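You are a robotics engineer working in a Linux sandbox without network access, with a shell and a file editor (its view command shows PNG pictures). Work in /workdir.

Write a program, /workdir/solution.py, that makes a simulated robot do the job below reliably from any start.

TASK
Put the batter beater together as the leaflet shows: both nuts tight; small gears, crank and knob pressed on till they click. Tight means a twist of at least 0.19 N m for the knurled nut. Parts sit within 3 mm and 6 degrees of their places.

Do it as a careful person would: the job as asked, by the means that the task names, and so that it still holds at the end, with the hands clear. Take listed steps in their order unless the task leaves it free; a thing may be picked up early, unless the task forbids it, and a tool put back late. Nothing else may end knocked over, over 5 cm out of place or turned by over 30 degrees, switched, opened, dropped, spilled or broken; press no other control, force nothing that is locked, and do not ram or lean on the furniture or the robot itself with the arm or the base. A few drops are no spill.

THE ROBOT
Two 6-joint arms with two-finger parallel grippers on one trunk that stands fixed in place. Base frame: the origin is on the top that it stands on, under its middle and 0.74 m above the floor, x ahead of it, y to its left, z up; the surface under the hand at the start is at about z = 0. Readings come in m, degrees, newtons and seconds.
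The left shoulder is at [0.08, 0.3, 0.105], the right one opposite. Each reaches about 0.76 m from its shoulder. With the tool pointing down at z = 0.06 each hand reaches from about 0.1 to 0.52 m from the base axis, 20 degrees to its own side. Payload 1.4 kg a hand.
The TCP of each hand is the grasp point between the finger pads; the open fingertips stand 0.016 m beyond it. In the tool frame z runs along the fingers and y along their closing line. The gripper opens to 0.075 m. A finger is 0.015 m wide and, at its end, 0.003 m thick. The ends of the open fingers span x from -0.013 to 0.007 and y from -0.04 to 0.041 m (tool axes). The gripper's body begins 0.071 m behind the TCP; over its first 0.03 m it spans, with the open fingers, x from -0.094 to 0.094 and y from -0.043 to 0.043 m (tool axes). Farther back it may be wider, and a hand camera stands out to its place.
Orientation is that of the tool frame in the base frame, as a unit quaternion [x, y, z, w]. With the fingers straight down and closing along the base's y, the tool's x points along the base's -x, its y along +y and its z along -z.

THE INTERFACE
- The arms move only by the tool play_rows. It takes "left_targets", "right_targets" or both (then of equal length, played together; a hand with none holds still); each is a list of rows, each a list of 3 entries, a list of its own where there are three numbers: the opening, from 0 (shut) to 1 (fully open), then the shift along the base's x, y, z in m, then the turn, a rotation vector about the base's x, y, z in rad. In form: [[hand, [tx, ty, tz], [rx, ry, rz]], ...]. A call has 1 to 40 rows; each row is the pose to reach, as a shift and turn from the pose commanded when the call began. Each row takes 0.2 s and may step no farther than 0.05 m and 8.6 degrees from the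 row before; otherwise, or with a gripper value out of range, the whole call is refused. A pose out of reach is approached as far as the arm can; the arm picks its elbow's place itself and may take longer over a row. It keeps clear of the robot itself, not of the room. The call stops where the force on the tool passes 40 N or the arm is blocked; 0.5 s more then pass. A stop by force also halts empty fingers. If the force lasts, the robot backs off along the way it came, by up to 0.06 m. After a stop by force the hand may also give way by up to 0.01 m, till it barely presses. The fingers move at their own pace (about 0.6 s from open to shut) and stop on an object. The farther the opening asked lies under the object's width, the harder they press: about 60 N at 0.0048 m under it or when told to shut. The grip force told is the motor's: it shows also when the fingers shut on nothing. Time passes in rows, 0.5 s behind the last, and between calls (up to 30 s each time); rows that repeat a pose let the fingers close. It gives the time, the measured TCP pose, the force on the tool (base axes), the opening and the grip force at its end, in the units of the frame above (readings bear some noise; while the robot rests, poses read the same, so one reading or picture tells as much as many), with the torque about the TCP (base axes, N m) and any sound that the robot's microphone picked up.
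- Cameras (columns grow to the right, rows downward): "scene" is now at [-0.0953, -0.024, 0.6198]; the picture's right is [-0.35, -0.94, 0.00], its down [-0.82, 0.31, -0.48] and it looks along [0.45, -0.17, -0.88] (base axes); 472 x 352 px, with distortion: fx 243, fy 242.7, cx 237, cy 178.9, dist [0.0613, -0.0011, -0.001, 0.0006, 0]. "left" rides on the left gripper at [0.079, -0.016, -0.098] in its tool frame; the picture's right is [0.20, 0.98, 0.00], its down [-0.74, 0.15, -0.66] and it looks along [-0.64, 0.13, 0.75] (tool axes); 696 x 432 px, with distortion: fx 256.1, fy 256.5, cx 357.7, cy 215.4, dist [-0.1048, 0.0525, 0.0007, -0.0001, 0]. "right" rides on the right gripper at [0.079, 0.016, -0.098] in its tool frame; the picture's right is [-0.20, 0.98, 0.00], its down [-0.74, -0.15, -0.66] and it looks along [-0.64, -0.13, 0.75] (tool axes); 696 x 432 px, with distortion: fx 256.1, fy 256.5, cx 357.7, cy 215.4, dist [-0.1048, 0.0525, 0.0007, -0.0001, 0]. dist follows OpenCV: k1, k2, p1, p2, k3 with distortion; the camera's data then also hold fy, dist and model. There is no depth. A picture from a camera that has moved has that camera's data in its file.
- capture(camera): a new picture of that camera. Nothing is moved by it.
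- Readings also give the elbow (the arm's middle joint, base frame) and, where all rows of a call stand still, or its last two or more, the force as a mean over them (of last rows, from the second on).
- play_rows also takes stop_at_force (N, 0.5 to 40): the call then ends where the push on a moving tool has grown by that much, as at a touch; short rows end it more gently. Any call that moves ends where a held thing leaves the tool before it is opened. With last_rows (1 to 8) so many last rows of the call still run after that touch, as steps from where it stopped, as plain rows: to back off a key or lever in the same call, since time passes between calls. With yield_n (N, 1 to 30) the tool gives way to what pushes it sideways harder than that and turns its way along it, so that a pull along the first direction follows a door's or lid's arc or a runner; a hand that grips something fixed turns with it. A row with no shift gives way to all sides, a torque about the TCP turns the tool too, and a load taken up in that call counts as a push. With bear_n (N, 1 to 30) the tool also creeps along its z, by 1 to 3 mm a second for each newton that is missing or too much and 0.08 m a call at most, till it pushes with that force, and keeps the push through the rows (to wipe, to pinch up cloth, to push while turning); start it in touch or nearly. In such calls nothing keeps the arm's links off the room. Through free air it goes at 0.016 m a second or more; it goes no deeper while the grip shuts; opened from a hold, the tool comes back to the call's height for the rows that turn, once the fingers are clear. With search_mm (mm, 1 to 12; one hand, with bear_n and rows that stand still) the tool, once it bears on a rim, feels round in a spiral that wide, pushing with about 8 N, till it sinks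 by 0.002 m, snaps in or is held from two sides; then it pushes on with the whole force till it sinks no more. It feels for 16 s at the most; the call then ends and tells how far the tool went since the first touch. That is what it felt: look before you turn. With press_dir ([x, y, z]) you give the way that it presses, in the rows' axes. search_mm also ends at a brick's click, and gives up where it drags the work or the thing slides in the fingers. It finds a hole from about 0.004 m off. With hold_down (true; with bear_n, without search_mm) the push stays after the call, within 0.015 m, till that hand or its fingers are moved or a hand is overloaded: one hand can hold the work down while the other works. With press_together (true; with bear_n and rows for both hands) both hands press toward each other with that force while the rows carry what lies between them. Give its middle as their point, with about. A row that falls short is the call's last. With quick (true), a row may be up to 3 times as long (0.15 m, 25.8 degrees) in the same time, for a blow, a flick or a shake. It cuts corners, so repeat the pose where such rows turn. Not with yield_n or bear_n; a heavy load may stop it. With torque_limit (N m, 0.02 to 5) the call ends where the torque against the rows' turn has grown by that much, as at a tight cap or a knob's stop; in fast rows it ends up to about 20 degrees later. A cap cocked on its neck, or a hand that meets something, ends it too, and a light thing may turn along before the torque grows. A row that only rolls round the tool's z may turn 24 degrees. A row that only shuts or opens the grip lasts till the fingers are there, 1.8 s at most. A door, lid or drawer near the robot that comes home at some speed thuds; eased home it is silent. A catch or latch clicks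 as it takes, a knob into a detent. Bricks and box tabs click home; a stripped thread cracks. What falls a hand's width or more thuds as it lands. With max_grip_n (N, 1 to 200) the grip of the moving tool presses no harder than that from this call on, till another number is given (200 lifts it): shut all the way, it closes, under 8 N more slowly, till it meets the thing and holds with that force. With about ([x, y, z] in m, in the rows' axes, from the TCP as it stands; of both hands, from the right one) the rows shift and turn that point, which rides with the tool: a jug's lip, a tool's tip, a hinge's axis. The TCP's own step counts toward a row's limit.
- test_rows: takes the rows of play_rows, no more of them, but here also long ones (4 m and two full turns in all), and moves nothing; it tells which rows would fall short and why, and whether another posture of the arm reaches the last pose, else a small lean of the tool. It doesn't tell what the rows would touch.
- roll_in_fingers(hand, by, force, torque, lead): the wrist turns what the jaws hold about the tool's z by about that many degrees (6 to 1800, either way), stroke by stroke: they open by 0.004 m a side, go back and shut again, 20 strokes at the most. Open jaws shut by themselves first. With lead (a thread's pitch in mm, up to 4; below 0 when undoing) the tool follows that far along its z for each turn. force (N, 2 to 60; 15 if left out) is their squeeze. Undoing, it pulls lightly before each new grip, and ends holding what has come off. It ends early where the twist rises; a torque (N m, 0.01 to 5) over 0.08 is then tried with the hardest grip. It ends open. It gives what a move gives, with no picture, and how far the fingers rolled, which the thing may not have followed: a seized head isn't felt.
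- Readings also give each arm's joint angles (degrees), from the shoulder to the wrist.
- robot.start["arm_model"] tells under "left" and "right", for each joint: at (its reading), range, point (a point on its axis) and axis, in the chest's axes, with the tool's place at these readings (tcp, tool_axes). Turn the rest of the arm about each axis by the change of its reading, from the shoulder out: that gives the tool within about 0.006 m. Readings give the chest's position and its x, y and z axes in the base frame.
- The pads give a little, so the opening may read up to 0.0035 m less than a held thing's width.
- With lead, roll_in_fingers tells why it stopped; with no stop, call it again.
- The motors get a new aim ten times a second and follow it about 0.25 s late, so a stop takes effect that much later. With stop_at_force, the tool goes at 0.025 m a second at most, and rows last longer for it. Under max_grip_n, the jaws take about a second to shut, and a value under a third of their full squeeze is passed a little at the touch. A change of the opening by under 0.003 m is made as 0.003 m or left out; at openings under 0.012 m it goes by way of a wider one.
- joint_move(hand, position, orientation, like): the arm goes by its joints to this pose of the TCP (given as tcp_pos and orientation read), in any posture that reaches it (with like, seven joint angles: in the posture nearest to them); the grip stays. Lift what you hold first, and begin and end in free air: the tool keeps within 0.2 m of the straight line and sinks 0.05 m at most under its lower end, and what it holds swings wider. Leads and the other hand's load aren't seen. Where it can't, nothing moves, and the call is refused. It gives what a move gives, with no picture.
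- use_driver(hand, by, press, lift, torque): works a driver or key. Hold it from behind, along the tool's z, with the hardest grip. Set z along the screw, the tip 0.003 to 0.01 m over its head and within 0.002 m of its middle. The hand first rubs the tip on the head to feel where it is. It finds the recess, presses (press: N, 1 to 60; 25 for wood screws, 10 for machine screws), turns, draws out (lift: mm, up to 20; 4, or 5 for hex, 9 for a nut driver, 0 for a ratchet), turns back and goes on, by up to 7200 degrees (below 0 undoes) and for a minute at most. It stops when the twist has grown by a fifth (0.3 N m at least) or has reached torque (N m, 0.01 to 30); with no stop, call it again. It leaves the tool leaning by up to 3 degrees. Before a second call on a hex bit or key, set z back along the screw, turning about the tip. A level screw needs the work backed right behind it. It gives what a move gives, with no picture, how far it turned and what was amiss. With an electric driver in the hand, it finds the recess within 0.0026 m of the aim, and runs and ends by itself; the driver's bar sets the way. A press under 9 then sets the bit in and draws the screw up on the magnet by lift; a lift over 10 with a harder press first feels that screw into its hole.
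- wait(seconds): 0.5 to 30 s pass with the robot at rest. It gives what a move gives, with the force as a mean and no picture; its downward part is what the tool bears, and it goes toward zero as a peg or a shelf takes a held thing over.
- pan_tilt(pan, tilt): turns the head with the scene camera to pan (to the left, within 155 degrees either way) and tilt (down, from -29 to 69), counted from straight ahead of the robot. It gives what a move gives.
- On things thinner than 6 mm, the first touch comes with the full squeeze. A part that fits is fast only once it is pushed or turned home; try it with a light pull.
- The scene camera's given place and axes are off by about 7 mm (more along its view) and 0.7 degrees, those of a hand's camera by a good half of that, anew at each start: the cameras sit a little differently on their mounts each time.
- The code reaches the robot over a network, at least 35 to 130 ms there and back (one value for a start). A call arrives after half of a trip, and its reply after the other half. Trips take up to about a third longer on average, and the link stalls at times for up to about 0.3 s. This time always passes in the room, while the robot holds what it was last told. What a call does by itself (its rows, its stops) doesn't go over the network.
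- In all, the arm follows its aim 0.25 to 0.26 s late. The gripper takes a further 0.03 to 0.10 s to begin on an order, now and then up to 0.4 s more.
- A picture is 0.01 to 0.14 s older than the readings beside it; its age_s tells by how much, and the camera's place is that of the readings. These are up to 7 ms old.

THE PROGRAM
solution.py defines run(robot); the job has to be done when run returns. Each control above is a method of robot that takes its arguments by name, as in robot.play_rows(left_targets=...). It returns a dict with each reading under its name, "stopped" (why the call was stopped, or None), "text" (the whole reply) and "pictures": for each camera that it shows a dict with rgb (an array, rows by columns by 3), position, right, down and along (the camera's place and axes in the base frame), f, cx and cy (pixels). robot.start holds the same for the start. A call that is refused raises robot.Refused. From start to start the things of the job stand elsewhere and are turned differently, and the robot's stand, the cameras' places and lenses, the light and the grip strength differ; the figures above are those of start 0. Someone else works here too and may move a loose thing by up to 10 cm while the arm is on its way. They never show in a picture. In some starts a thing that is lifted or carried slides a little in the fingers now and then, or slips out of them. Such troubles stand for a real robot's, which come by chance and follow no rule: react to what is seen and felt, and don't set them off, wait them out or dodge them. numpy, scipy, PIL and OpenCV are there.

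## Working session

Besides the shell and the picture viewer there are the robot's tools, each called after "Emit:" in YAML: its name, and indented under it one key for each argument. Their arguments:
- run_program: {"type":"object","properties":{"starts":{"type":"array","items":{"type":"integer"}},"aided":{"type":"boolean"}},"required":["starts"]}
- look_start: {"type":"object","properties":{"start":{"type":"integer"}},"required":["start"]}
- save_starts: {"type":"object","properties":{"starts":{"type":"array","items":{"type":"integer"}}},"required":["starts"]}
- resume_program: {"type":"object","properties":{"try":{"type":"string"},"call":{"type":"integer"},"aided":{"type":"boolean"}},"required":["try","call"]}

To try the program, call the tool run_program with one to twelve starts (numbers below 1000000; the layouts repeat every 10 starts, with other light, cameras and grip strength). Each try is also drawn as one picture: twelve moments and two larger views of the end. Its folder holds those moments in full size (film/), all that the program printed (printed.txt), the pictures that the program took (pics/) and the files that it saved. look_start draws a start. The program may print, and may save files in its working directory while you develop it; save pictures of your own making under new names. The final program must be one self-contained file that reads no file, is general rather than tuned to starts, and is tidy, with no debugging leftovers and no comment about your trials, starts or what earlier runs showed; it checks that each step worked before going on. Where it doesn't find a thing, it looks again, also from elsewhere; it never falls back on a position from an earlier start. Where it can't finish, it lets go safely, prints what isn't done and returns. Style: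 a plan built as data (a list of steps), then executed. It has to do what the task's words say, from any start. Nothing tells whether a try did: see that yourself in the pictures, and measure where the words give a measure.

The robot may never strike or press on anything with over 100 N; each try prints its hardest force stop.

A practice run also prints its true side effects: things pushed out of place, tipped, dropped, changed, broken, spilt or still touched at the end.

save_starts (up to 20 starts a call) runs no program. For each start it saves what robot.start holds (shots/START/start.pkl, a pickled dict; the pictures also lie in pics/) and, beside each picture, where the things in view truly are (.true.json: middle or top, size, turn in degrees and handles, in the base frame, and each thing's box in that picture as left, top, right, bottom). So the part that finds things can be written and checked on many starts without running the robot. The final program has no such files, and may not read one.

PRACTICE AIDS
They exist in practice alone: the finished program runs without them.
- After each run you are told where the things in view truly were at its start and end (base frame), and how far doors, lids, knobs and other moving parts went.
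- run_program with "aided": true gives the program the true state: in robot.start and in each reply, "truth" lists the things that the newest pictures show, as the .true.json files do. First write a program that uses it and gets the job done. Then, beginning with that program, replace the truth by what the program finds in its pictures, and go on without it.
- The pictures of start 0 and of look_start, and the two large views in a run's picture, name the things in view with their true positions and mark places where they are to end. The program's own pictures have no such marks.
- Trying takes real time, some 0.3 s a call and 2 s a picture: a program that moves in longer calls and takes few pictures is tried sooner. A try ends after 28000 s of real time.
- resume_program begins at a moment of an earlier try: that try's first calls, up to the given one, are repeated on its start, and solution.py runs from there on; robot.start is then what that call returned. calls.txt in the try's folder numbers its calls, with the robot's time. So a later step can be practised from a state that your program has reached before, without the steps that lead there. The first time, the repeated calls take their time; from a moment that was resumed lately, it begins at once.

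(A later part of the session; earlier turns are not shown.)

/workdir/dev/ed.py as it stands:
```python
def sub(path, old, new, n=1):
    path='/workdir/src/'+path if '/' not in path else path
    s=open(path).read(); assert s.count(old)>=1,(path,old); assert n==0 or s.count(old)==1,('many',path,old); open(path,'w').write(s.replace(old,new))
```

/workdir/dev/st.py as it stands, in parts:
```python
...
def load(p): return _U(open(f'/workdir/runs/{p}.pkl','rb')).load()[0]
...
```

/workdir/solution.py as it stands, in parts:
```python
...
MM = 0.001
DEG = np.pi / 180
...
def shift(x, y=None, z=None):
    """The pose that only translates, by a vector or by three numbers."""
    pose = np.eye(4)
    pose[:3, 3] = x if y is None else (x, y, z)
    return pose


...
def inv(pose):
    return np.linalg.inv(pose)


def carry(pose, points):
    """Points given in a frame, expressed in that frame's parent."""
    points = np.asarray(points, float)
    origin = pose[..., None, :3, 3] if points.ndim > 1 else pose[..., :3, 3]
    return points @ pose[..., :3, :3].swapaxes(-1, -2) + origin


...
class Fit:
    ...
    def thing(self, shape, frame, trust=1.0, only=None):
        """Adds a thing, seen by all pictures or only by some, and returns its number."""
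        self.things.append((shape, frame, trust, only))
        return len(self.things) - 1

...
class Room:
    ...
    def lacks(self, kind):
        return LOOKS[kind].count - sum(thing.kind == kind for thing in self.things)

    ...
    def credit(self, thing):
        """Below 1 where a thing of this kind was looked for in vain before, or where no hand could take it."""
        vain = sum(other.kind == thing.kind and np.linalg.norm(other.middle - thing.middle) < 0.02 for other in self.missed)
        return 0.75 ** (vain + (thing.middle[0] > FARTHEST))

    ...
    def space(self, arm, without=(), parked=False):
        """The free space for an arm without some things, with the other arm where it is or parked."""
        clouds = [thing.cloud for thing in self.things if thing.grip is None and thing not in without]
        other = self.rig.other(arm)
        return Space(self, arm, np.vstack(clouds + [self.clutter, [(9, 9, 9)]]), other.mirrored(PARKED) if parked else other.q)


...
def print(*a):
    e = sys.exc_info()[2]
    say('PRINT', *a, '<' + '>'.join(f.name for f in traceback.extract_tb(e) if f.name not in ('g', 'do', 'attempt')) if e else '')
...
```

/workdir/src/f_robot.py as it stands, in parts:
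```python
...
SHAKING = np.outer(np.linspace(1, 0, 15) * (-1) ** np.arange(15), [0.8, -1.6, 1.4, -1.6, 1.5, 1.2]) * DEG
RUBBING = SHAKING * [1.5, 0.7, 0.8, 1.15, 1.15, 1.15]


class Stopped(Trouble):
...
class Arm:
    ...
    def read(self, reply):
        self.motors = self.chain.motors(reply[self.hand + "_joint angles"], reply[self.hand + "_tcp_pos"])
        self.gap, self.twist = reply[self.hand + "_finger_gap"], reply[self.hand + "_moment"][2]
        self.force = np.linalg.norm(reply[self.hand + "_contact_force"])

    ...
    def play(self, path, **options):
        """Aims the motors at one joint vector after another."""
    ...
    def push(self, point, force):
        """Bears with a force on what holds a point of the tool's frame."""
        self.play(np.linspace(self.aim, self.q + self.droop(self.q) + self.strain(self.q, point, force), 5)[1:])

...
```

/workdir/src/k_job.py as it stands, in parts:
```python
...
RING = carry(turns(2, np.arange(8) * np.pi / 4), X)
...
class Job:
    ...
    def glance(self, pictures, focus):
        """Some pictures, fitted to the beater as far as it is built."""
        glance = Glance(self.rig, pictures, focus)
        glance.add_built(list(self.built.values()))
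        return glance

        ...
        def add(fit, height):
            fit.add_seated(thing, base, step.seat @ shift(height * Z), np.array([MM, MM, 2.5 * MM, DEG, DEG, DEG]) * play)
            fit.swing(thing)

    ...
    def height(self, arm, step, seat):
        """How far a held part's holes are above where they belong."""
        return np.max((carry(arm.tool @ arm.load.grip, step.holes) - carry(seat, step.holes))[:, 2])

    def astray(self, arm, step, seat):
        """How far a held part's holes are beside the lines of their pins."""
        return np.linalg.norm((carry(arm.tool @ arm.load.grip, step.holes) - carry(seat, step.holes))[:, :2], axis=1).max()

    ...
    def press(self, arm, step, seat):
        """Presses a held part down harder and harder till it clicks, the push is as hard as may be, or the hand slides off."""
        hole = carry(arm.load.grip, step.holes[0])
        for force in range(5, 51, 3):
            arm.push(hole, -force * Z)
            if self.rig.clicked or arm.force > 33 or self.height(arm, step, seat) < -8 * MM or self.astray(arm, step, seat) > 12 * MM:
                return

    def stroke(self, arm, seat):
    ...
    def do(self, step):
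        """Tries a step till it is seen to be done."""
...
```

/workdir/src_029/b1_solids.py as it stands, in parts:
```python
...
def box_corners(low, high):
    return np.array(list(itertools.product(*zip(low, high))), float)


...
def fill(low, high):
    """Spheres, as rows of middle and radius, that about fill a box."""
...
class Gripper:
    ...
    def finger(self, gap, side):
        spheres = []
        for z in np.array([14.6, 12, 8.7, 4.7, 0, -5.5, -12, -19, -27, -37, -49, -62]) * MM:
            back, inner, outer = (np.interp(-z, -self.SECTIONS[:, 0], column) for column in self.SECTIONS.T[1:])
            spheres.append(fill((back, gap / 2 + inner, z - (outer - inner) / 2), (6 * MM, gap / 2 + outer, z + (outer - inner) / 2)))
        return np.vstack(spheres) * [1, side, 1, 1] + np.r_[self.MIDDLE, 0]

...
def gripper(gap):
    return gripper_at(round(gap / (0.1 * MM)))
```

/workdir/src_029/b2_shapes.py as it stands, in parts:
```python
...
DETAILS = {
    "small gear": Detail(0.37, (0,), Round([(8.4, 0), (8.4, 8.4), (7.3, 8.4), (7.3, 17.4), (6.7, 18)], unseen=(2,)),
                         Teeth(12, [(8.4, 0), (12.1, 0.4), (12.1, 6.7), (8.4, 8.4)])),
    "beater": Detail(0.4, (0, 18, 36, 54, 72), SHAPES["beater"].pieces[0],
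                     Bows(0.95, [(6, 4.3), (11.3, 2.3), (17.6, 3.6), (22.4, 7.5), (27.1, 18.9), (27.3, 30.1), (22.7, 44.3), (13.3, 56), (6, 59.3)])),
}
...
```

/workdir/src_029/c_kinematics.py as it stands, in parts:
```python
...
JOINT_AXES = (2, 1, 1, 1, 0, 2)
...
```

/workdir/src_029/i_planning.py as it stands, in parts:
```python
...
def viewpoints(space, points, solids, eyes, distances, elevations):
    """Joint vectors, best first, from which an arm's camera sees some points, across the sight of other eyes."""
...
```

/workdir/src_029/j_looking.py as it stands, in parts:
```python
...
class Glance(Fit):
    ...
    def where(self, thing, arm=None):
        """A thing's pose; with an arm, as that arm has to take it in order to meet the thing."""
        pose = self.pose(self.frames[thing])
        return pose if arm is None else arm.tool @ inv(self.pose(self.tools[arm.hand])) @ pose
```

```bash
cd /workdir; ls runs/029_start40 | grep -v "^g0\|^g1\|^s0\|^s1"; for r in runs/029_start4*; do echo $r; grep -E "CHECK (crank|knob)" $r/log.txt | cut -c1-120; done
```

```text
calls.txt
film
film.png
log.txt
pics
printed.txt
rec.pkl
solution.py
runs/029_start40
[747 t1502 r3644] CHECK crank True [-0.3  0.2  1.9] [-0.9 -0.8 -1.6] 
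[777 t1554 r3790] CHECK crank True [ 0.1 -0.1 -0.1] [-1.  -0.3 -1.6] 
[816 t1641 r3974] CHECK knob False [-2.   1.3  3.7] [-0.2 -2.8  0. ] 
[846 t1705 r4153] CHECK knob True [-0.3  0.2  0.8] [-1.7  0.5 -0. ] 
runs/029_start41
[755 t1534 r3836] CHECK crank True [0.  0.  2.3] [ 0.4 -0.4  0.6] 
[784 t1589 r4025] CHECK crank True [-0.  -0.5  0.7] [-0.6 -0.2  1.7] 
[822 t1667 r4197] CHECK knob True [0.7 0.3 0.9] [0.6 0.9 0. ] 
runs/029_start42
[766 t1537 r3887] CHECK crank True [-0.1  0.6  1.2] [ 1.6 -0.2 -0.5] 
[795 t1591 r4051] CHECK crank True [0.2 0.3 0.2] [ 0.4 -0.4  0.7] 
[829 t1657 r4205] CHECK knob True [0.1 0.1 0.2] [-0.5  0.6 -0. ] 
runs/029_start43
[888 t1754 r4296] CHECK crank True [-0.5  0.2  2.1] [ 0.5 -0.2 -2.3] 
[917 t1806 r4458] CHECK crank True [ 0.8 -0.5 -0.1] [ 0.8 -0.1 -3.2] 
[952 t1877 r4641] CHECK knob True [ 0.1 -0.   0.4] [-0.3  1.7  0. ] 
runs/029_start44
[879 t1811 r4459] CHECK crank True [-0.7  0.   2. ] [ 0.3 -0.4 -0.7] 
[907 t1856 r4614] CHECK crank True [ 0.3  0.6 -0.2] [-0.6 -0.8 -0.6] 
[953 t1956 r4838] CHECK knob True [-0.3 -0.2  1.2] [-0.1  1.   0. ] 
[987 t2022 r5031] CHECK knob True [ 0.3 -0.3  1.8] [-0.8  1.3 -0. ] 
[1017 t2078 r5179] CHECK knob True [ 0.5 -0.1  1.5] [-0.3  1.3 -0. ] 
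[1050 t2142 r5400] CHECK knob True [ 0.4 -0.2  0.5] [-2.3  1.   0. ] 
[1072 t2187 r5526] CHECK knob True [ 0.3 -0.   0.3] [-0.9  2.   0. ] 
runs/029_start45
[791 t1621 r4102] CHECK crank True [-0.3  0.3  1.9] [-0.3 -0.3 -2.3] 
[820 t1673 r4267] CHECK crank True [0.2 0.2 0.9] [-0.4 -0.4 -3. ] 
[858 t1748 r4463] CHECK knob True [0.2 1.2 1.1] [-0.7 -0.   0. ] 
runs/029_start46
[774 t1433 r3476] CHECK crank True [-0.2 -0.1  2. ] [-0.8 -0.1 -1.7] 
[803 t1485 r3641] CHECK crank True [ 0.2 -0.5  0.9] [-0.2 -0.8 -1.8] 
[849 t1574 r3846] CHECK knob True [0.6 0.  0.8] [-0.4  1.7  0. ] 
runs/029_start47
[786 t1496 r3719] CHECK crank True [0.  0.1 2. ] [-1.2 -0.   0.6] 
[815 t1547 r3862] CHECK crank True [ 0.  -0.4  0.8] [-0.1 -1.2  1.2] 
[857 t1636 r4059] CHECK knob True [-0.1 -0.   0.2] [ 0.2  0.3 -0. ] 
[880 t1689 r4193] CHECK knob True [ 0.5 -0.   0.2] [ 0.9  0.2 -0. ] 
```

View /workdir/runs/031_start44/film.png

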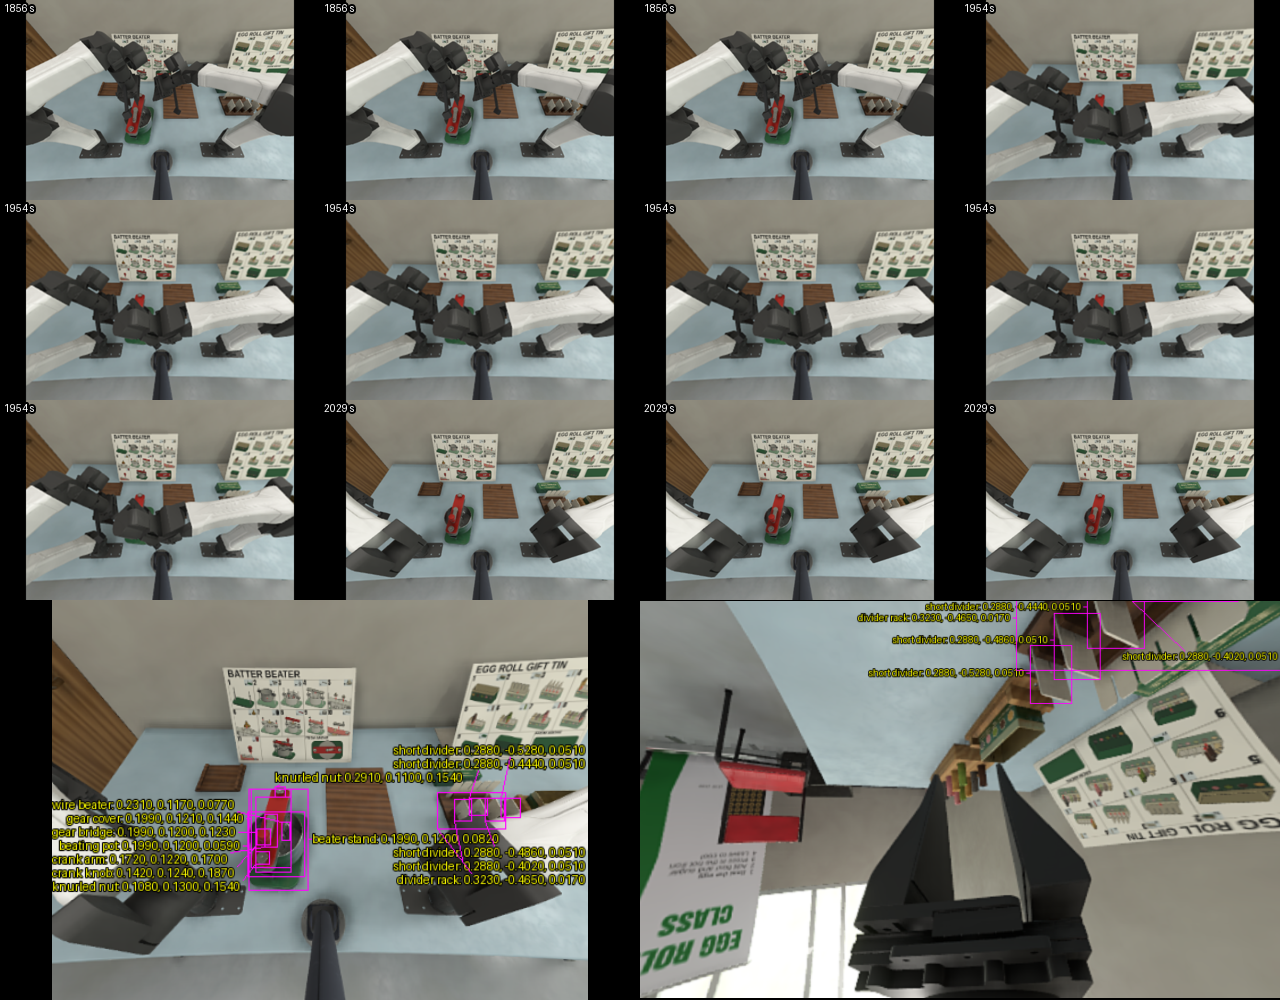

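```bash
cd /workdir; dev/py - <<'EOF'
from ed import sub
sub('f_robot.py', '''RUBBING = SHAKING * [1.5, 0.7, 0.8, 1.15, 1.15, 1.15]
''', '''RUBBING = SHAKING * [1.5, 0.7, 0.8, 1.15, 1.15, 1.15]
WIGGLING = np.outer([1, -1, 0.7, -0.7, 0.35, 0], [0.8, 0, 0, 2.2, 2.2, 1.5]) * DEG
''')
sub('k_job.py', '''        """Presses a held part down harder and harder till it clicks, the push is as hard as may be, or the hand slides off."""
        hole = carry(arm.load.grip, step.holes[0])
        for force in range(5, 51, 3):
            arm.push(hole, -force * Z)
            if self.rig.clicked or arm.force > 33 or self.height(arm, step, seat) < -8 * MM or self.astray(arm, step, seat) > 12 * MM:
                return
''', '''        """Presses a held part down harder and harder, wiggling it so that it does not jam, till it clicks or the hand slides off."""
        hole = carry(arm.load.grip, step.holes[0])
        for force in range(5, 51, 3):
            arm.push(hole, -force * Z)
            if force > 12 and not self.rig.clicked:
                arm.play(arm.aim + WIGGLING)
            slid = self.height(arm, step, seat) < -8 * MM or self.astray(arm, step, seat) > 12 * MM
            if self.rig.clicked or slid or arm.force > 33:
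                return
''')
EOF
dev/build.sh; wc solution.py; python3 - <<'EOF'
import ast,re,collections
s=open('/workdir/solution.py').read(); t=ast.parse(s)
names=collections.Counter(re.findall(r'[A-Za-z_]\w*', re.sub(r'"""(.|\n)*?"""','',s)))
for n in ast.walk(t):
    if isinstance(n,(ast.FunctionDef,ast.ClassDef)) and names[n.name]<2: print('unused def',n.name)
    if isinstance(n,ast.Assign):
        for tg in n.targets:
            for x in ast.walk(tg):
                nm = x.id if isinstance(x,ast.Name) else x.attr if isinstance(x,ast.Attribute) else None
                if nm and names[nm]<2: print('unused',nm,n.lineno)
print('longest', sorted(map(len,s.splitlines()))[-8:])
print([l for l in s.splitlines() if '#' in l and '# ----' not in l])
EOF
python3 -m pyflakes solution.py 2>&1 | head; free -m; id; swapon --show; cat /sys/fs/cgroup/memory.max 2>/dev/null; df -h /workdir /tmp | cat
```

```text
  2539  15941 131702 solution.py
unused def __call__
longest [143, 144, 144, 144, 145, 149, 149, 163]
[]
python3.13: No module named pyflakes
               total        used        free      shared  buff/cache   available
Mem:            3984         415        3482          13         338        3569
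Swap:              0           0           0
uid=1000(agent) gid=1000(agent) groups=1000(agent)
Filesystem      Size  Used Avail Use% Mounted on
/dev/vda        252G  8.4G   73G  11% /
/dev/vda        252G  8.4G   73G  11% /bash: swapon: command not found
```

```bash
cd /workdir; awk 'length>135 {print FILENAME":"FNR": "$0}' src/*.py
```

```text
src/b1_solids.py:180:         fin = box_corners(*(np.insert(end, 1, 0) + side * 0.3 * MM * (X - Y + Z) for end, side in ((self.profile.min(axis=0), 1), (self.profile.max(axis=0), -1))))
src/b1_solids.py:194:         self.curve = CubicSpline(np.r_[0, np.linalg.norm(np.diff(self.profile, axis=0), axis=1).cumsum()], np.insert(self.profile, 1, 0, axis=1))
src/b1_solids.py:256:         self.spheres = np.vstack([fill(*box) for box in self.BODY + self.CAMERA] + [self.HEELS, self.finger(gap, 1), self.finger(gap, -1)])
src/b2_shapes.py:57:                      Bows(0.95, [(6, 4.3), (11.3, 2.3), (17.6, 3.6), (22.4, 7.5), (27.1, 18.9), (27.3, 30.1), (22.7, 44.3), (13.3, 56), (6, 59.3)])),
src/c_kinematics.py:127:     [(-12, 0, -8, 55), (2, 0, 42, 42), (0, 0, 80, 38), (0, 0, 115, 38), (0, 0, 150, 38), (0, 0, 185, 40), (-2, 0, 215, 46), (-3, 0, 261, 56)],
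src/c_kinematics.py:128:     [(-50, 35, 23, 50), (-50, -35, 23, 50), (-64, 0, 79, 42), (-60, 0, 120, 37), (-60, 0, 160, 37), (-56, 0, 202, 40), (-61, 0, 242, 48)],
src/h_finding.py:175:         scores = [fit.seek([0], np.arange(6), self.room.rng, 3000 if perch else 1500 if number < 2 else 600) for number, fit in enumerate(fits)]
src/h_finding.py:202:             if merit * self.room.credit(thing) ** 0.5 > 0.55 and self.room.lacks(thing.kind) and not any(map(thing.overlaps, self.room.things)):
src/h_finding.py:214:         leaflets = np.vstack([slope[(rise > 0.05) & (rise < 0.08)] for slope in slopes] + [(feet + rise[:, None] * Z)[(rise > 0) & (apart > 0.045)]])
src/i_planning.py:112:         found[some] += np.where(np.minimum(under, beside) > -1.2 * MM, 2.5 * np.exp(-beside / (4 * MM)) + np.exp(-under / (1.5 * MM)), np.inf)
src/i_planning.py:118:     """How badly tool poses suit a firm push along a part's axis, by the wrist's strain and the fingers' lever; 1 is the most to try."""
src/i_planning.py:121:     levers = [np.cross(frames[..., joint, :3, axis], pose[:3, 3] - frames[..., joint, :3, 3])[..., 2] for joint, axis in enumerate(JOINT_AXES)]
src/j_looking.py:80:         self.add(thing, [thing.pose], inv(thing.pose) @ shift(thing.middle), [doubt, doubt, 0.5 * MM] + [0.5 * MM / lever] * 2 + [swing])
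src/k_job.py:101:                     views = viewpoints(room.space(arm), spot * (X + Y) + 0.4 * distance * RING, [], eyes, (distance, distance + 0.12), (45, 85))
src/k_job.py:184:         """Finds the threaded part, at least so clearly, near one of some heights above its seat; gives its true height and the glance."""
```

```bash
cd /workdir; cp solution.py /tmp/before.py; dev/py - <<'EOF'
from ed import sub
sub('b1_solids.py', '''        fin = box_corners(*(np.insert(end, 1, 0) + side * 0.3 * MM * (X - Y + Z) for end, side in ((self.profile.min(axis=0), 1), (self.profile.max(axis=0), -1))))
''', '''        inset = 0.3 * MM * (X - Y + Z)
        fin = box_corners(np.insert(self.profile.min(axis=0), 1, 0) + inset, np.insert(self.profile.max(axis=0), 1, 0) - inset)
''')
sub('b1_solids.py', '''        self.curve = CubicSpline(np.r_[0, np.linalg.norm(np.diff(self.profile, axis=0), axis=1).cumsum()], np.insert(self.profile, 1, 0, axis=1))
''', '''        lengths = np.r_[0, np.linalg.norm(np.diff(self.profile, axis=0), axis=1).cumsum()]
        self.curve = CubicSpline(lengths, np.insert(self.profile, 1, 0, axis=1))
''')
sub('b1_solids.py', '''        self.spheres = np.vstack([fill(*box) for box in self.BODY + self.CAMERA] + [self.HEELS, self.finger(gap, 1), self.finger(gap, -1)])
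''', '''        boxes = [fill(*box) for box in self.BODY + self.CAMERA]
        self.spheres = np.vstack([*boxes, self.HEELS, self.finger(gap, 1), self.finger(gap, -1)])
''')
sub('b2_shapes.py', '''(27.1, 18.9), (27.3, 30.1), (22.7, 44.3), (13.3, 56), (6, 59.3)])),''', '''(27.1, 18.9), (27.3, 30.1), (22.7, 44.3),
                                 (13.3, 56), (6, 59.3)])),''')
sub('c_kinematics.py', '''(0, 0, 185, 40), (-2, 0, 215, 46), (-3, 0, 261, 56)],''', '''(0, 0, 185, 40),
     (-2, 0, 215, 46), (-3, 0, 261, 56)],''')
sub('c_kinematics.py', '''(-60, 0, 160, 37), (-56, 0, 202, 40), (-61, 0, 242, 48)],''', '''(-60, 0, 160, 37), (-56, 0, 202, 40),
     (-61, 0, 242, 48)],''')
sub('h_finding.py', '''3000 if perch else 1500 if number < 2 else 600) for number, fit in enumerate(fits)]''', '''3000 if perch else 1500 if number < 2 else 600)
                  for number, fit in enumerate(fits)]''')
sub('h_finding.py', '''            if merit * self.room.credit(thing) ** 0.5 > 0.55 and self.room.lacks(thing.kind) and not any(map(thing.overlaps, self.room.things)):
''', '''            believed = merit * self.room.credit(thing) ** 0.5 > 0.55
            if believed and self.room.lacks(thing.kind) and not any(map(thing.overlaps, self.room.things)):
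''')
sub('h_finding.py', '''for slope in slopes] + [(feet''', '''for slope in slopes]
                             + [(feet''')
sub('i_planning.py', '''        found[some] += np.where(np.minimum(under, beside) > -1.2 * MM, 2.5 * np.exp(-beside / (4 * MM)) + np.exp(-under / (1.5 * MM)), np.inf)
''', '''        narrowness = 2.5 * np.exp(-beside / (4 * MM)) + np.exp(-under / (1.5 * MM))
        found[some] += np.where(np.minimum(under, beside) > -1.2 * MM, narrowness, np.inf)
''')
sub('i_planning.py', '''by the wrist's strain and the fingers' lever; 1 is the most to try."""''', '''by the wrist's strain and the fingers' lever; up to 1 will do."""''')
sub('i_planning.py', '''[..., 2] for joint, axis in enumerate(JOINT_AXES)]''', '''[..., 2]
              for joint, axis in enumerate(JOINT_AXES)]''')
sub('j_looking.py', '''        self.add(thing, [thing.pose], inv(thing.pose) @ shift(thing.middle), [doubt, doubt, 0.5 * MM] + [0.5 * MM / lever] * 2 + [swing])
''', '''        spread = [doubt, doubt, 0.5 * MM] + [0.5 * MM / lever] * 2 + [swing]
        self.add(thing, [thing.pose], inv(thing.pose) @ shift(thing.middle), spread)
''')
sub('k_job.py', '''                    views = viewpoints(room.space(arm), spot * (X + Y) + 0.4 * distance * RING, [], eyes, (distance, distance + 0.12), (45, 85))
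''', '''                    patch = spot * (X + Y) + 0.4 * distance * RING
                    views = viewpoints(room.space(arm), patch, [], eyes, (distance, distance + 0.12), (45, 85))
''')
sub('k_job.py', '''near one of some heights above its seat; gives its true height and the glance."""''', '''near one of some heights above its seat; gives its height and the glance."""''')
EOF
dev/build.sh; dev/py - <<'EOF'
import importlib.util, numpy as np
def load(p,n):
    s=importlib.util.spec_from_file_location(n,p); m=importlib.util.module_from_spec(s); s.loader.exec_module(m); return m
a,b=load('/tmp/before.py','a'),load('/workdir/solution.py','b')
for k in a.DETAILS:
    print(k, np.allclose(a.DETAILS[k].shape.solids,b.DETAILS[k].shape.solids), np.allclose(a.DETAILS[k].shape.cloud,b.DETAILS[k].shape.cloud))
print(np.allclose(a.gripper(.02).spheres,b.gripper(.02).spheres), all(np.allclose(x[1],y[1]) for x,y in zip(a.LIMB_SPHERES,b.LIMB_SPHERES)))
EOF
diff /tmp/before.py solution.py | grep -c '^[<>]'; rm -rf src_030; cp -r src src_032
cat > dev/mem.sh <<'EOF'
#!/bin/bash
while true; do echo "$(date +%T) $(free -m | awk '/Mem/{print $3}') $(ps -eo rss,comm --sort=-rss | awk 'NR>1&&NR<9{printf "%d ", $1/1024}')"; sleep 10; done > /tmp/mem.log
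EOF
chmod +x dev/mem.sh; nohup setsid dev/mem.sh >/dev/null 2>&1 &
```

```text
small gear True True
beater True True
True True
43
```

Emit:
run_program:
  starts: [48,49,50,51,52]

```text
start 48: the program ran to its end; ended at 2274 s after 1178 calls; force stops 0; side effects: none; picture: runs/032_start48/film.png
truly, at the start (base frame, m): beater stand middle [0.318, 0.24, 0.082], turned -90.0 degrees; beating pot middle [0.218, 0.493, 0.043], turned 148.0 degrees; gear bridge middle [0.432, 0.455, 0.029], turned -90.0 degrees; drive gear middle [0.15, 0.033, 0.023], turned -37.0 degrees; gear cover middle [0.508, 0.455, 0.021], turned -90.0 degrees; wire beater middle [0.457, 0.275, 0.057], turned 69.0 degrees; spacer sleeve middle [0.214, 0.259, 0.011], turned 162.0 degrees; wire beater middle [0.459, 0.166, 0.057], turned 8.0 degrees; spacer sleeve middle [0.205, 0.321, 0.011], turned -13.0 degrees; crank arm middle [0.187, -0.175, 0.009], turned 76.0 degrees; crank knob middle [0.36, 0.108, 0.012], turned 73.0 degrees; small gear middle [0.474, -0.178, 0.009], turned -46.0 degrees; knurled nut middle [0.3, 0.002, 0.014], turned -39.0 degrees; small gear middle [0.297, -0.199, 0.009], turned -94.0 degrees; knurled nut middle [0.615, -0.079, 0.006], turned -55.0 degrees; long divider middle [0.373, -0.365, 0.051], turned -90.0 degrees
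truly, at the end (base frame, m): beater stand middle [0.318, 0.24, 0.082], turned -90.0 degrees; beating pot middle [0.318, 0.24, 0.059], turned 90.0 degrees; gear bridge middle [0.318, 0.24, 0.123], turned 90.0 degrees; drive gear middle [0.318, 0.24, 0.142], turned 34.0 degrees; gear cover middle [0.318, 0.24, 0.144], turned 90.0 degrees; wire beater middle [0.318, 0.272, 0.077], turned 31.0 degrees; wire beater middle [0.318, 0.208, 0.077], turned 1.0 degrees; crank arm middle [0.187, -0.175, 0.009], turned 76.0 degrees; crank knob middle [0.36, 0.108, 0.012], turned 73.0 degrees; knurled nut middle [0.318, 0.332, 0.154], turned -16.0 degrees; knurled nut middle [0.735, -0.255, 0.013], turned 89.0 degrees; short divider middle [0.288, -0.428, 0.051], turned 0.0 degrees; short divider middle [0.288, -0.386, 0.051], turned 0.0 degrees; short divider middle [0.288, -0.344, 0.051], turned 0.0 degrees; short divider middle [0.288, -0.302, 0.051], turned 0.0 degrees; gift tin middle [0.318, -0.58, 0.045], turned -90.0 degrees
pot: the left arm was stopped: stopped in row 4 (left hand): the held thing left the tool; the commanded pose is now the measured one
second sleeve: the left arm was stopped: stopped in row 10 (left hand): the held thing left the tool; the commanded pose is now the measured one
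second nut: the right arm was stopped: stopped in row 4 (right hand): the held thing left the tool; the commanded pose is now the measured one
second nut: the nut is not where it was
second nut: the nut is not where it was
second nut: the nut is not where it was
second nut: the nut is not where it was
second nut: no nut was found
second nut: no nut was found
second nut: no nut was found
Stopping: the second nut could not be put on.
Not done: second nut, crank, knob.

start 49: the program ran to its end; ended at 1614 s after 854 calls; force stops 0; side effects: none; picture: runs/032_start49/film.png
truly, at the start (base frame, m): beater stand middle [0.322, 0.138, 0.082], turned -93.0 degrees; beating pot middle [0.247, 0.387, 0.043], turned 19.0 degrees; gear bridge middle [0.432, 0.355, 0.029], turned -90.0 degrees; drive gear middle [0.146, 0.117, 0.023], turned 90.0 degrees; gear cover middle [0.508, 0.355, 0.021], turned -90.0 degrees; wire beater middle [0.099, 0.045, 0.057], turned -109.0 degrees; spacer sleeve middle [0.439, 0.076, 0.011], turned 23.0 degrees; wire beater middle [0.24, -0.16, 0.065], turned -12.0 degrees; spacer sleeve middle [0.34, -0.166, 0.019], turned 63.0 degrees; crank arm middle [0.143, -0.112, 0.009], turned 150.0 degrees; crank knob middle [0.503, -0.126, 0.02], turned 27.0 degrees; small gear middle [0.484, 0.137, 0.009], turned -18.0 degrees; knurled nut middle [0.399, -0.22, 0.014], turned -78.0 degrees; small gear middle [0.411, -0.159, 0.017], turned -80.0 degrees; knurled nut middle [0.207, 0.096, 0.006], turned 0.0 degrees; plate rest middle [0.47, 0.355, 0.009], turned -90.0 degrees
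truly, at the end (base frame, m): beater stand middle [0.322, 0.138, 0.082], turned -93.0 degrees; beating pot middle [0.322, 0.138, 0.059], turned -93.0 degrees; gear bridge middle [0.322, 0.138, 0.123], turned 87.0 degrees; drive gear middle [0.322, 0.137, 0.142], turned 125.0 degrees; gear cover middle [0.321, 0.138, 0.144], turned 87.0 degrees; wire beater middle [0.323, 0.17, 0.077], turned -48.0 degrees; wire beater middle [0.32, 0.105, 0.077], turned 13.0 degrees; crank arm middle [0.317, 0.165, 0.17], turned 101.0 degrees; crank knob middle [0.311, 0.194, 0.187], turned 26.0 degrees; knurled nut middle [0.318, 0.046, 0.154], turned -73.0 degrees; knurled nut middle [0.326, 0.23, 0.154], turned 46.0 degrees; short divider middle [0.288, -0.444, 0.051], turned 0.0 degrees; short divider middle [0.288, -0.486, 0.051], turned 0.0 degrees; short divider middle [0.288, -0.402, 0.051], turned 0.0 degrees; short divider middle [0.288, -0.528, 0.051], turned 0.0 degrees; divider rack middle [0.323, -0.465, 0.017], turned -90.0 degrees
The batter beater is put together.

start 50: the program ran to its end; ended at 1684 s after 892 calls; force stops 0; side effects: none; picture: runs/032_start50/film.png
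truly, at the start (base frame, m): beater stand middle [0.264, -0.14, 0.082], turned -18.0 degrees; beating pot middle [0.246, 0.104, 0.043], turned -92.0 degrees; gear bridge middle [0.432, 0.105, 0.029], turned -90.0 degrees; drive gear middle [0.395, -0.526, 0.023], turned -6.0 degrees; gear cover middle [0.508, 0.105, 0.021], turned -90.0 degrees; wire beater middle [0.314, -0.292, 0.065], turned 141.0 degrees; spacer sleeve middle [0.175, -0.394, 0.011], turned -179.0 degrees; wire beater middle [0.491, -0.085, 0.057], turned 42.0 degrees; spacer sleeve middle [0.242, -0.447, 0.019], turned 54.0 degrees; crank arm middle [0.282, -0.569, 0.009], turned 34.0 degrees; crank knob middle [0.503, -0.505, 0.012], turned -98.0 degrees; small gear middle [0.36, 0.044, 0.009], turned 173.0 degrees; knurled nut middle [0.417, -0.375, 0.014], turned -174.0 degrees; small gear middle [0.189, -0.276, 0.009], turned 15.0 degrees; knurled nut middle [0.545, -0.412, 0.006], turned -141.0 degrees; short divider middle [0.288, -0.652, 0.051], turned 0.0 degrees
truly, at the end (base frame, m): beater stand middle [0.264, -0.14, 0.082], turned -18.0 degrees; beating pot middle [0.264, -0.14, 0.059], turned 162.0 degrees; gear bridge middle [0.264, -0.14, 0.123], turned -18.0 degrees; drive gear middle [0.263, -0.14, 0.142], turned 34.0 degrees; gear cover middle [0.263, -0.14, 0.144], turned -17.0 degrees; crank arm middle [0.291, -0.144, 0.17], turned -10.0 degrees; crank knob middle [0.32, -0.15, 0.187], turned 46.0 degrees; knurled nut middle [0.176, -0.112, 0.154], turned -103.0 degrees; knurled nut middle [0.351, -0.168, 0.154], turned -147.0 degrees; short divider middle [0.288, -0.652, 0.051], turned 0.0 degrees; beater parts board middle [0.373, -0.368, 0.018], turned -90.0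 degrees; short divider middle [0.288, -0.694, 0.051], turned 0.0 degrees; short divider middle [0.288, -0.736, 0.051], turned 0.0 degrees; divider rack middle [0.323, -0.715, 0.017], turned -90.0 degrees; long divider middle [0.373, -0.715, 0.051], turned -90.0 degrees; short divider middle [0.288, -0.778, 0.051], turned 0.0 degrees
pot: the pot is not where it was
The batter beater is put together.

start 51: the program ran to its end; ended at 1811 s after 949 calls; force stops 0; side effects: none; picture: runs/032_start51/film.png
truly, at the start (base frame, m): beater stand middle [0.319, -0.069, 0.082], turned -88.0 degrees; beating pot middle [0.271, 0.236, 0.043], turned -119.0 degrees; gear bridge middle [0.432, 0.155, 0.029], turned -90.0 degrees; drive gear middle [0.488, -0.143, 0.023], turned -82.0 degrees; gear cover middle [0.508, 0.155, 0.021], turned -90.0 degrees; wire beater middle [0.359, -0.479, 0.057], turned -35.0 degrees; spacer sleeve middle [0.496, -0.01, 0.011], turned -13.0 degrees; wire beater middle [0.49, -0.48, 0.057], turned -90.0 degrees; spacer sleeve middle [0.461, -0.022, 0.011], turned 178.0 degrees; crank arm middle [0.299, -0.283, 0.017], turned 18.0 degrees; crank knob middle [0.273, -0.392, 0.02], turned 3.0 degrees; small gear middle [0.193, -0.224, 0.009], turned 82.0 degrees; knurled nut middle [0.431, -0.487, 0.006], turned 161.0 degrees; small gear middle [0.154, -0.032, 0.009], turned -40.0 degrees; knurled nut middle [0.202, -0.364, 0.006], turned 43.0 degrees; short divider middle [0.288, -0.644, 0.051], turned 0.0 degrees
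truly, at the end (base frame, m): beater stand middle [0.319, -0.069, 0.082], turned -88.0 degrees; beating pot middle [0.319, -0.069, 0.059], turned 92.0 degrees; gear bridge middle [0.319, -0.069, 0.123], turned -88.0 degrees; drive gear middle [0.319, -0.069, 0.142], turned -66.0 degrees; gear cover middle [0.319, -0.069, 0.144], turned -88.0 degrees; wire beater middle [0.321, -0.102, 0.077], turned 26.0 degrees; spacer sleeve middle [0.316, 0.023, 0.129], turned -26.0 degrees; wire beater middle [0.318, -0.037, 0.077], turned -25.0 degrees; crank arm middle [0.314, -0.042, 0.17], turned 102.0 degrees; crank knob middle [0.307, -0.013, 0.187], turned 175.0 degrees; knurled nut middle [0.323, -0.161, 0.154], turned -167.0 degrees; knurled nut middle [0.315, 0.023, 0.154], turned -134.0 degrees; short divider middle [0.288, -0.602, 0.051], turned 0.0 degrees; short divider middle [0.288, -0.644, 0.051], turned 0.0 degrees; short divider middle [0.288, -0.686, 0.051], turned 0.0 degrees; beater parts board middle [0.373, -0.318, 0.018], turned -90.0 degrees
second nut: the nut is not where it was
The batter beater is put together.

start 52: the program ran to its end; ended at 1517 s after 823 calls; force stops 0; side effects: none; picture: runs/032_start52/film.png
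truly, at the start (base frame, m): beater stand middle [0.309, -0.079, 0.082], turned -90.0 degrees; beating pot middle [0.246, 0.171, 0.043], turned -11.0 degrees; gear bridge middle [0.432, 0.105, 0.029], turned -90.0 degrees; drive gear middle [0.441, -0.222, 0.023], turned -166.0 degrees; gear cover middle [0.508, 0.105, 0.021], turned -90.0 degrees; wire beater middle [0.449, -0.139, 0.057], turned -89.0 degrees; spacer sleeve middle [0.293, -0.525, 0.011], turned 84.0 degrees; wire beater middle [0.457, -0.058, 0.057], turned -38.0 degrees; spacer sleeve middle [0.43, -0.474, 0.019], turned -136.0 degrees; crank arm middle [0.355, -0.443, 0.017], turned 124.0 degrees; crank knob middle [0.246, -0.444, 0.02], turned 147.0 degrees; small gear middle [0.387, -0.298, 0.017], turned 93.0 degrees; knurled nut middle [0.186, -0.017, 0.006], turned 168.0 degrees; small gear middle [0.538, -0.465, 0.009], turned 103.0 degrees; knurled nut middle [0.157, -0.315, 0.006], turned 172.0 degrees; short divider middle [0.288, -0.652, 0.051], turned 0.0 degrees
truly, at the end (base frame, m): beater stand middle [0.309, -0.079, 0.082], turned -90.0 degrees; beating pot middle [0.31, -0.079, 0.059], turned -90.0 degrees; gear bridge middle [0.309, -0.079, 0.123], turned -90.0 degrees; drive gear middle [0.309, -0.079, 0.142], turned -117.0 degrees; gear cover middle [0.309, -0.078, 0.144], turned -90.0 degrees; wire beater middle [0.309, -0.111, 0.077], turned -123.0 degrees; wire beater middle [0.309, -0.047, 0.077], turned -44.0 degrees; crank arm middle [0.302, -0.052, 0.17], turned 105.0 degrees; crank knob middle [0.295, -0.022, 0.187], turned -159.0 degrees; knurled nut middle [0.309, -0.171, 0.154], turned 146.0 degrees; knurled nut middle [0.31, 0.013, 0.154], turned -120.0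 degrees; short divider middle [0.288, -0.652, 0.051], turned 0.0 degrees; beater parts board middle [0.364, -0.378, 0.018], turned -92.0 degrees; short divider middle [0.288, -0.694, 0.051], turned 0.0 degrees; short divider middle [0.288, -0.736, 0.051], turned 0.0 degrees; divider rack middle [0.323, -0.715, 0.017], turned -90.0 degrees
The batter beater is put together.
```

```bash
cd /workdir; awk '{if($2>m)m=$2} END{print "max used", m}' /tmp/mem.log; sort -k2 -n -r /tmp/mem.log | head -3; cat runs/032_start48/printed.txt; ls runs/032_start48 runs/032_start48/film; ls runs/032_start48/pics | wc -l; grep -n -v "play_rows$\|capture$\|test_rows$" runs/032_start48/calls.txt | head; python3 - <<'EOF'
import json,glob
for k in (2,8):
    seen=set()
    for f in sorted(glob.glob(f'/workdir/shots/{k}/pics/*.true.json')):
        d=json.load(open(f))
        for t in (d if isinstance(d,list) else d.get('things',d)):
            key=(t['name'],tuple(t.get('centre',())))
            if key not in seen and (k==8 or 'board' in t['name']): seen.add(key); print(k,t['name'],t.get('centre'),t.get('size'),t.get('yaw'),t.get('tilt'))
EOF
```

```text
pot: the left arm was stopped: stopped in row 4 (left hand): the held thing left the tool; the commanded pose is now the measured one
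second sleeve: the left arm was stopped: stopped in row 10 (left hand): the held thing left the tool; the commanded pose is now the measured one
second nut: the right arm was stopped: stopped in row 4 (right hand): the held thing left the tool; the commanded pose is now the measured one
second nut: the nut is not where it was
second nut: the nut is not where it was
second nut: the nut is not where it was
second nut: the nut is not where it was
second nut: no nut was found
second nut: no nut was found
second nut: no nut was found
Stopping: the second nut could not be put on.
Not done: second nut, crank, knob.
runs/032_start48:
calls.txt
film
film.png
pics
printed.txt
solution.py

runs/032_start48/film:
00_0s.png
01_52s.png
02_120s.png
03_191s.png
04_327s.png
05_506s.png
06_822s.png
07_1017s.png
08_1259s.png
09_1549s.png
10_1925s.png
11_2274s.png
614
57:57 85.2 s pan_tilt
59:59 87.0 s pan_tilt
61:61 88.6 s pan_tilt
8 beater stand [0.318, 0.24, 0.082] [0.23, 0.135, 0.164] -90.0 0
8 beating pot [0.218, 0.493, 0.043] [0.215, 0.134, 0.085] 148.0 0
8 gear bridge [0.432, 0.455, 0.029] [0.212, 0.044, 0.023] -90.0 0
8 drive gear [0.15, 0.033, 0.023] [0.045, 0.045, 0.045] -37.0 0
8 gear cover [0.508, 0.455, 0.021] [0.212, 0.05, 0.008] -90.0 0
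8 wire beater [0.457, 0.275, 0.057] [0.042, 0.042, 0.114] 69.0 0
8 spacer sleeve [0.214, 0.259, 0.011] [0.015, 0.015, 0.021] 162.0 0
8 wire beater [0.459, 0.166, 0.057] [0.042, 0.042, 0.114] 8.0 0
8 spacer sleeve [0.205, 0.321, 0.011] [0.015, 0.015, 0.021] -13.0 0
8 crank arm [0.187, -0.175, 0.009] [0.077, 0.021, 0.03] 76.0 90
8 crank knob [0.36, 0.108, 0.012] [0.025, 0.025, 0.039] 73.0 83
8 small gear [0.474, -0.178, 0.009] [0.024, 0.024, 0.018] -46.0 0
8 knurled nut [0.3, 0.002, 0.014] [0.024, 0.024, 0.012] -39.0 0
8 small gear [0.297, -0.199, 0.009] [0.024, 0.024, 0.018] -94.0 0
8 knurled nut [0.615, -0.079, 0.006] [0.024, 0.024, 0.012] -55.0 0
8 long divider [0.373, -0.365, 0.051] [0.13, 0.002, 0.077] -90.0 0awk: fatal: cannot open file `/tmp/mem.log' for reading: No such file or directory
sort: cannot read: /tmp/mem.log: No such file or directory
```

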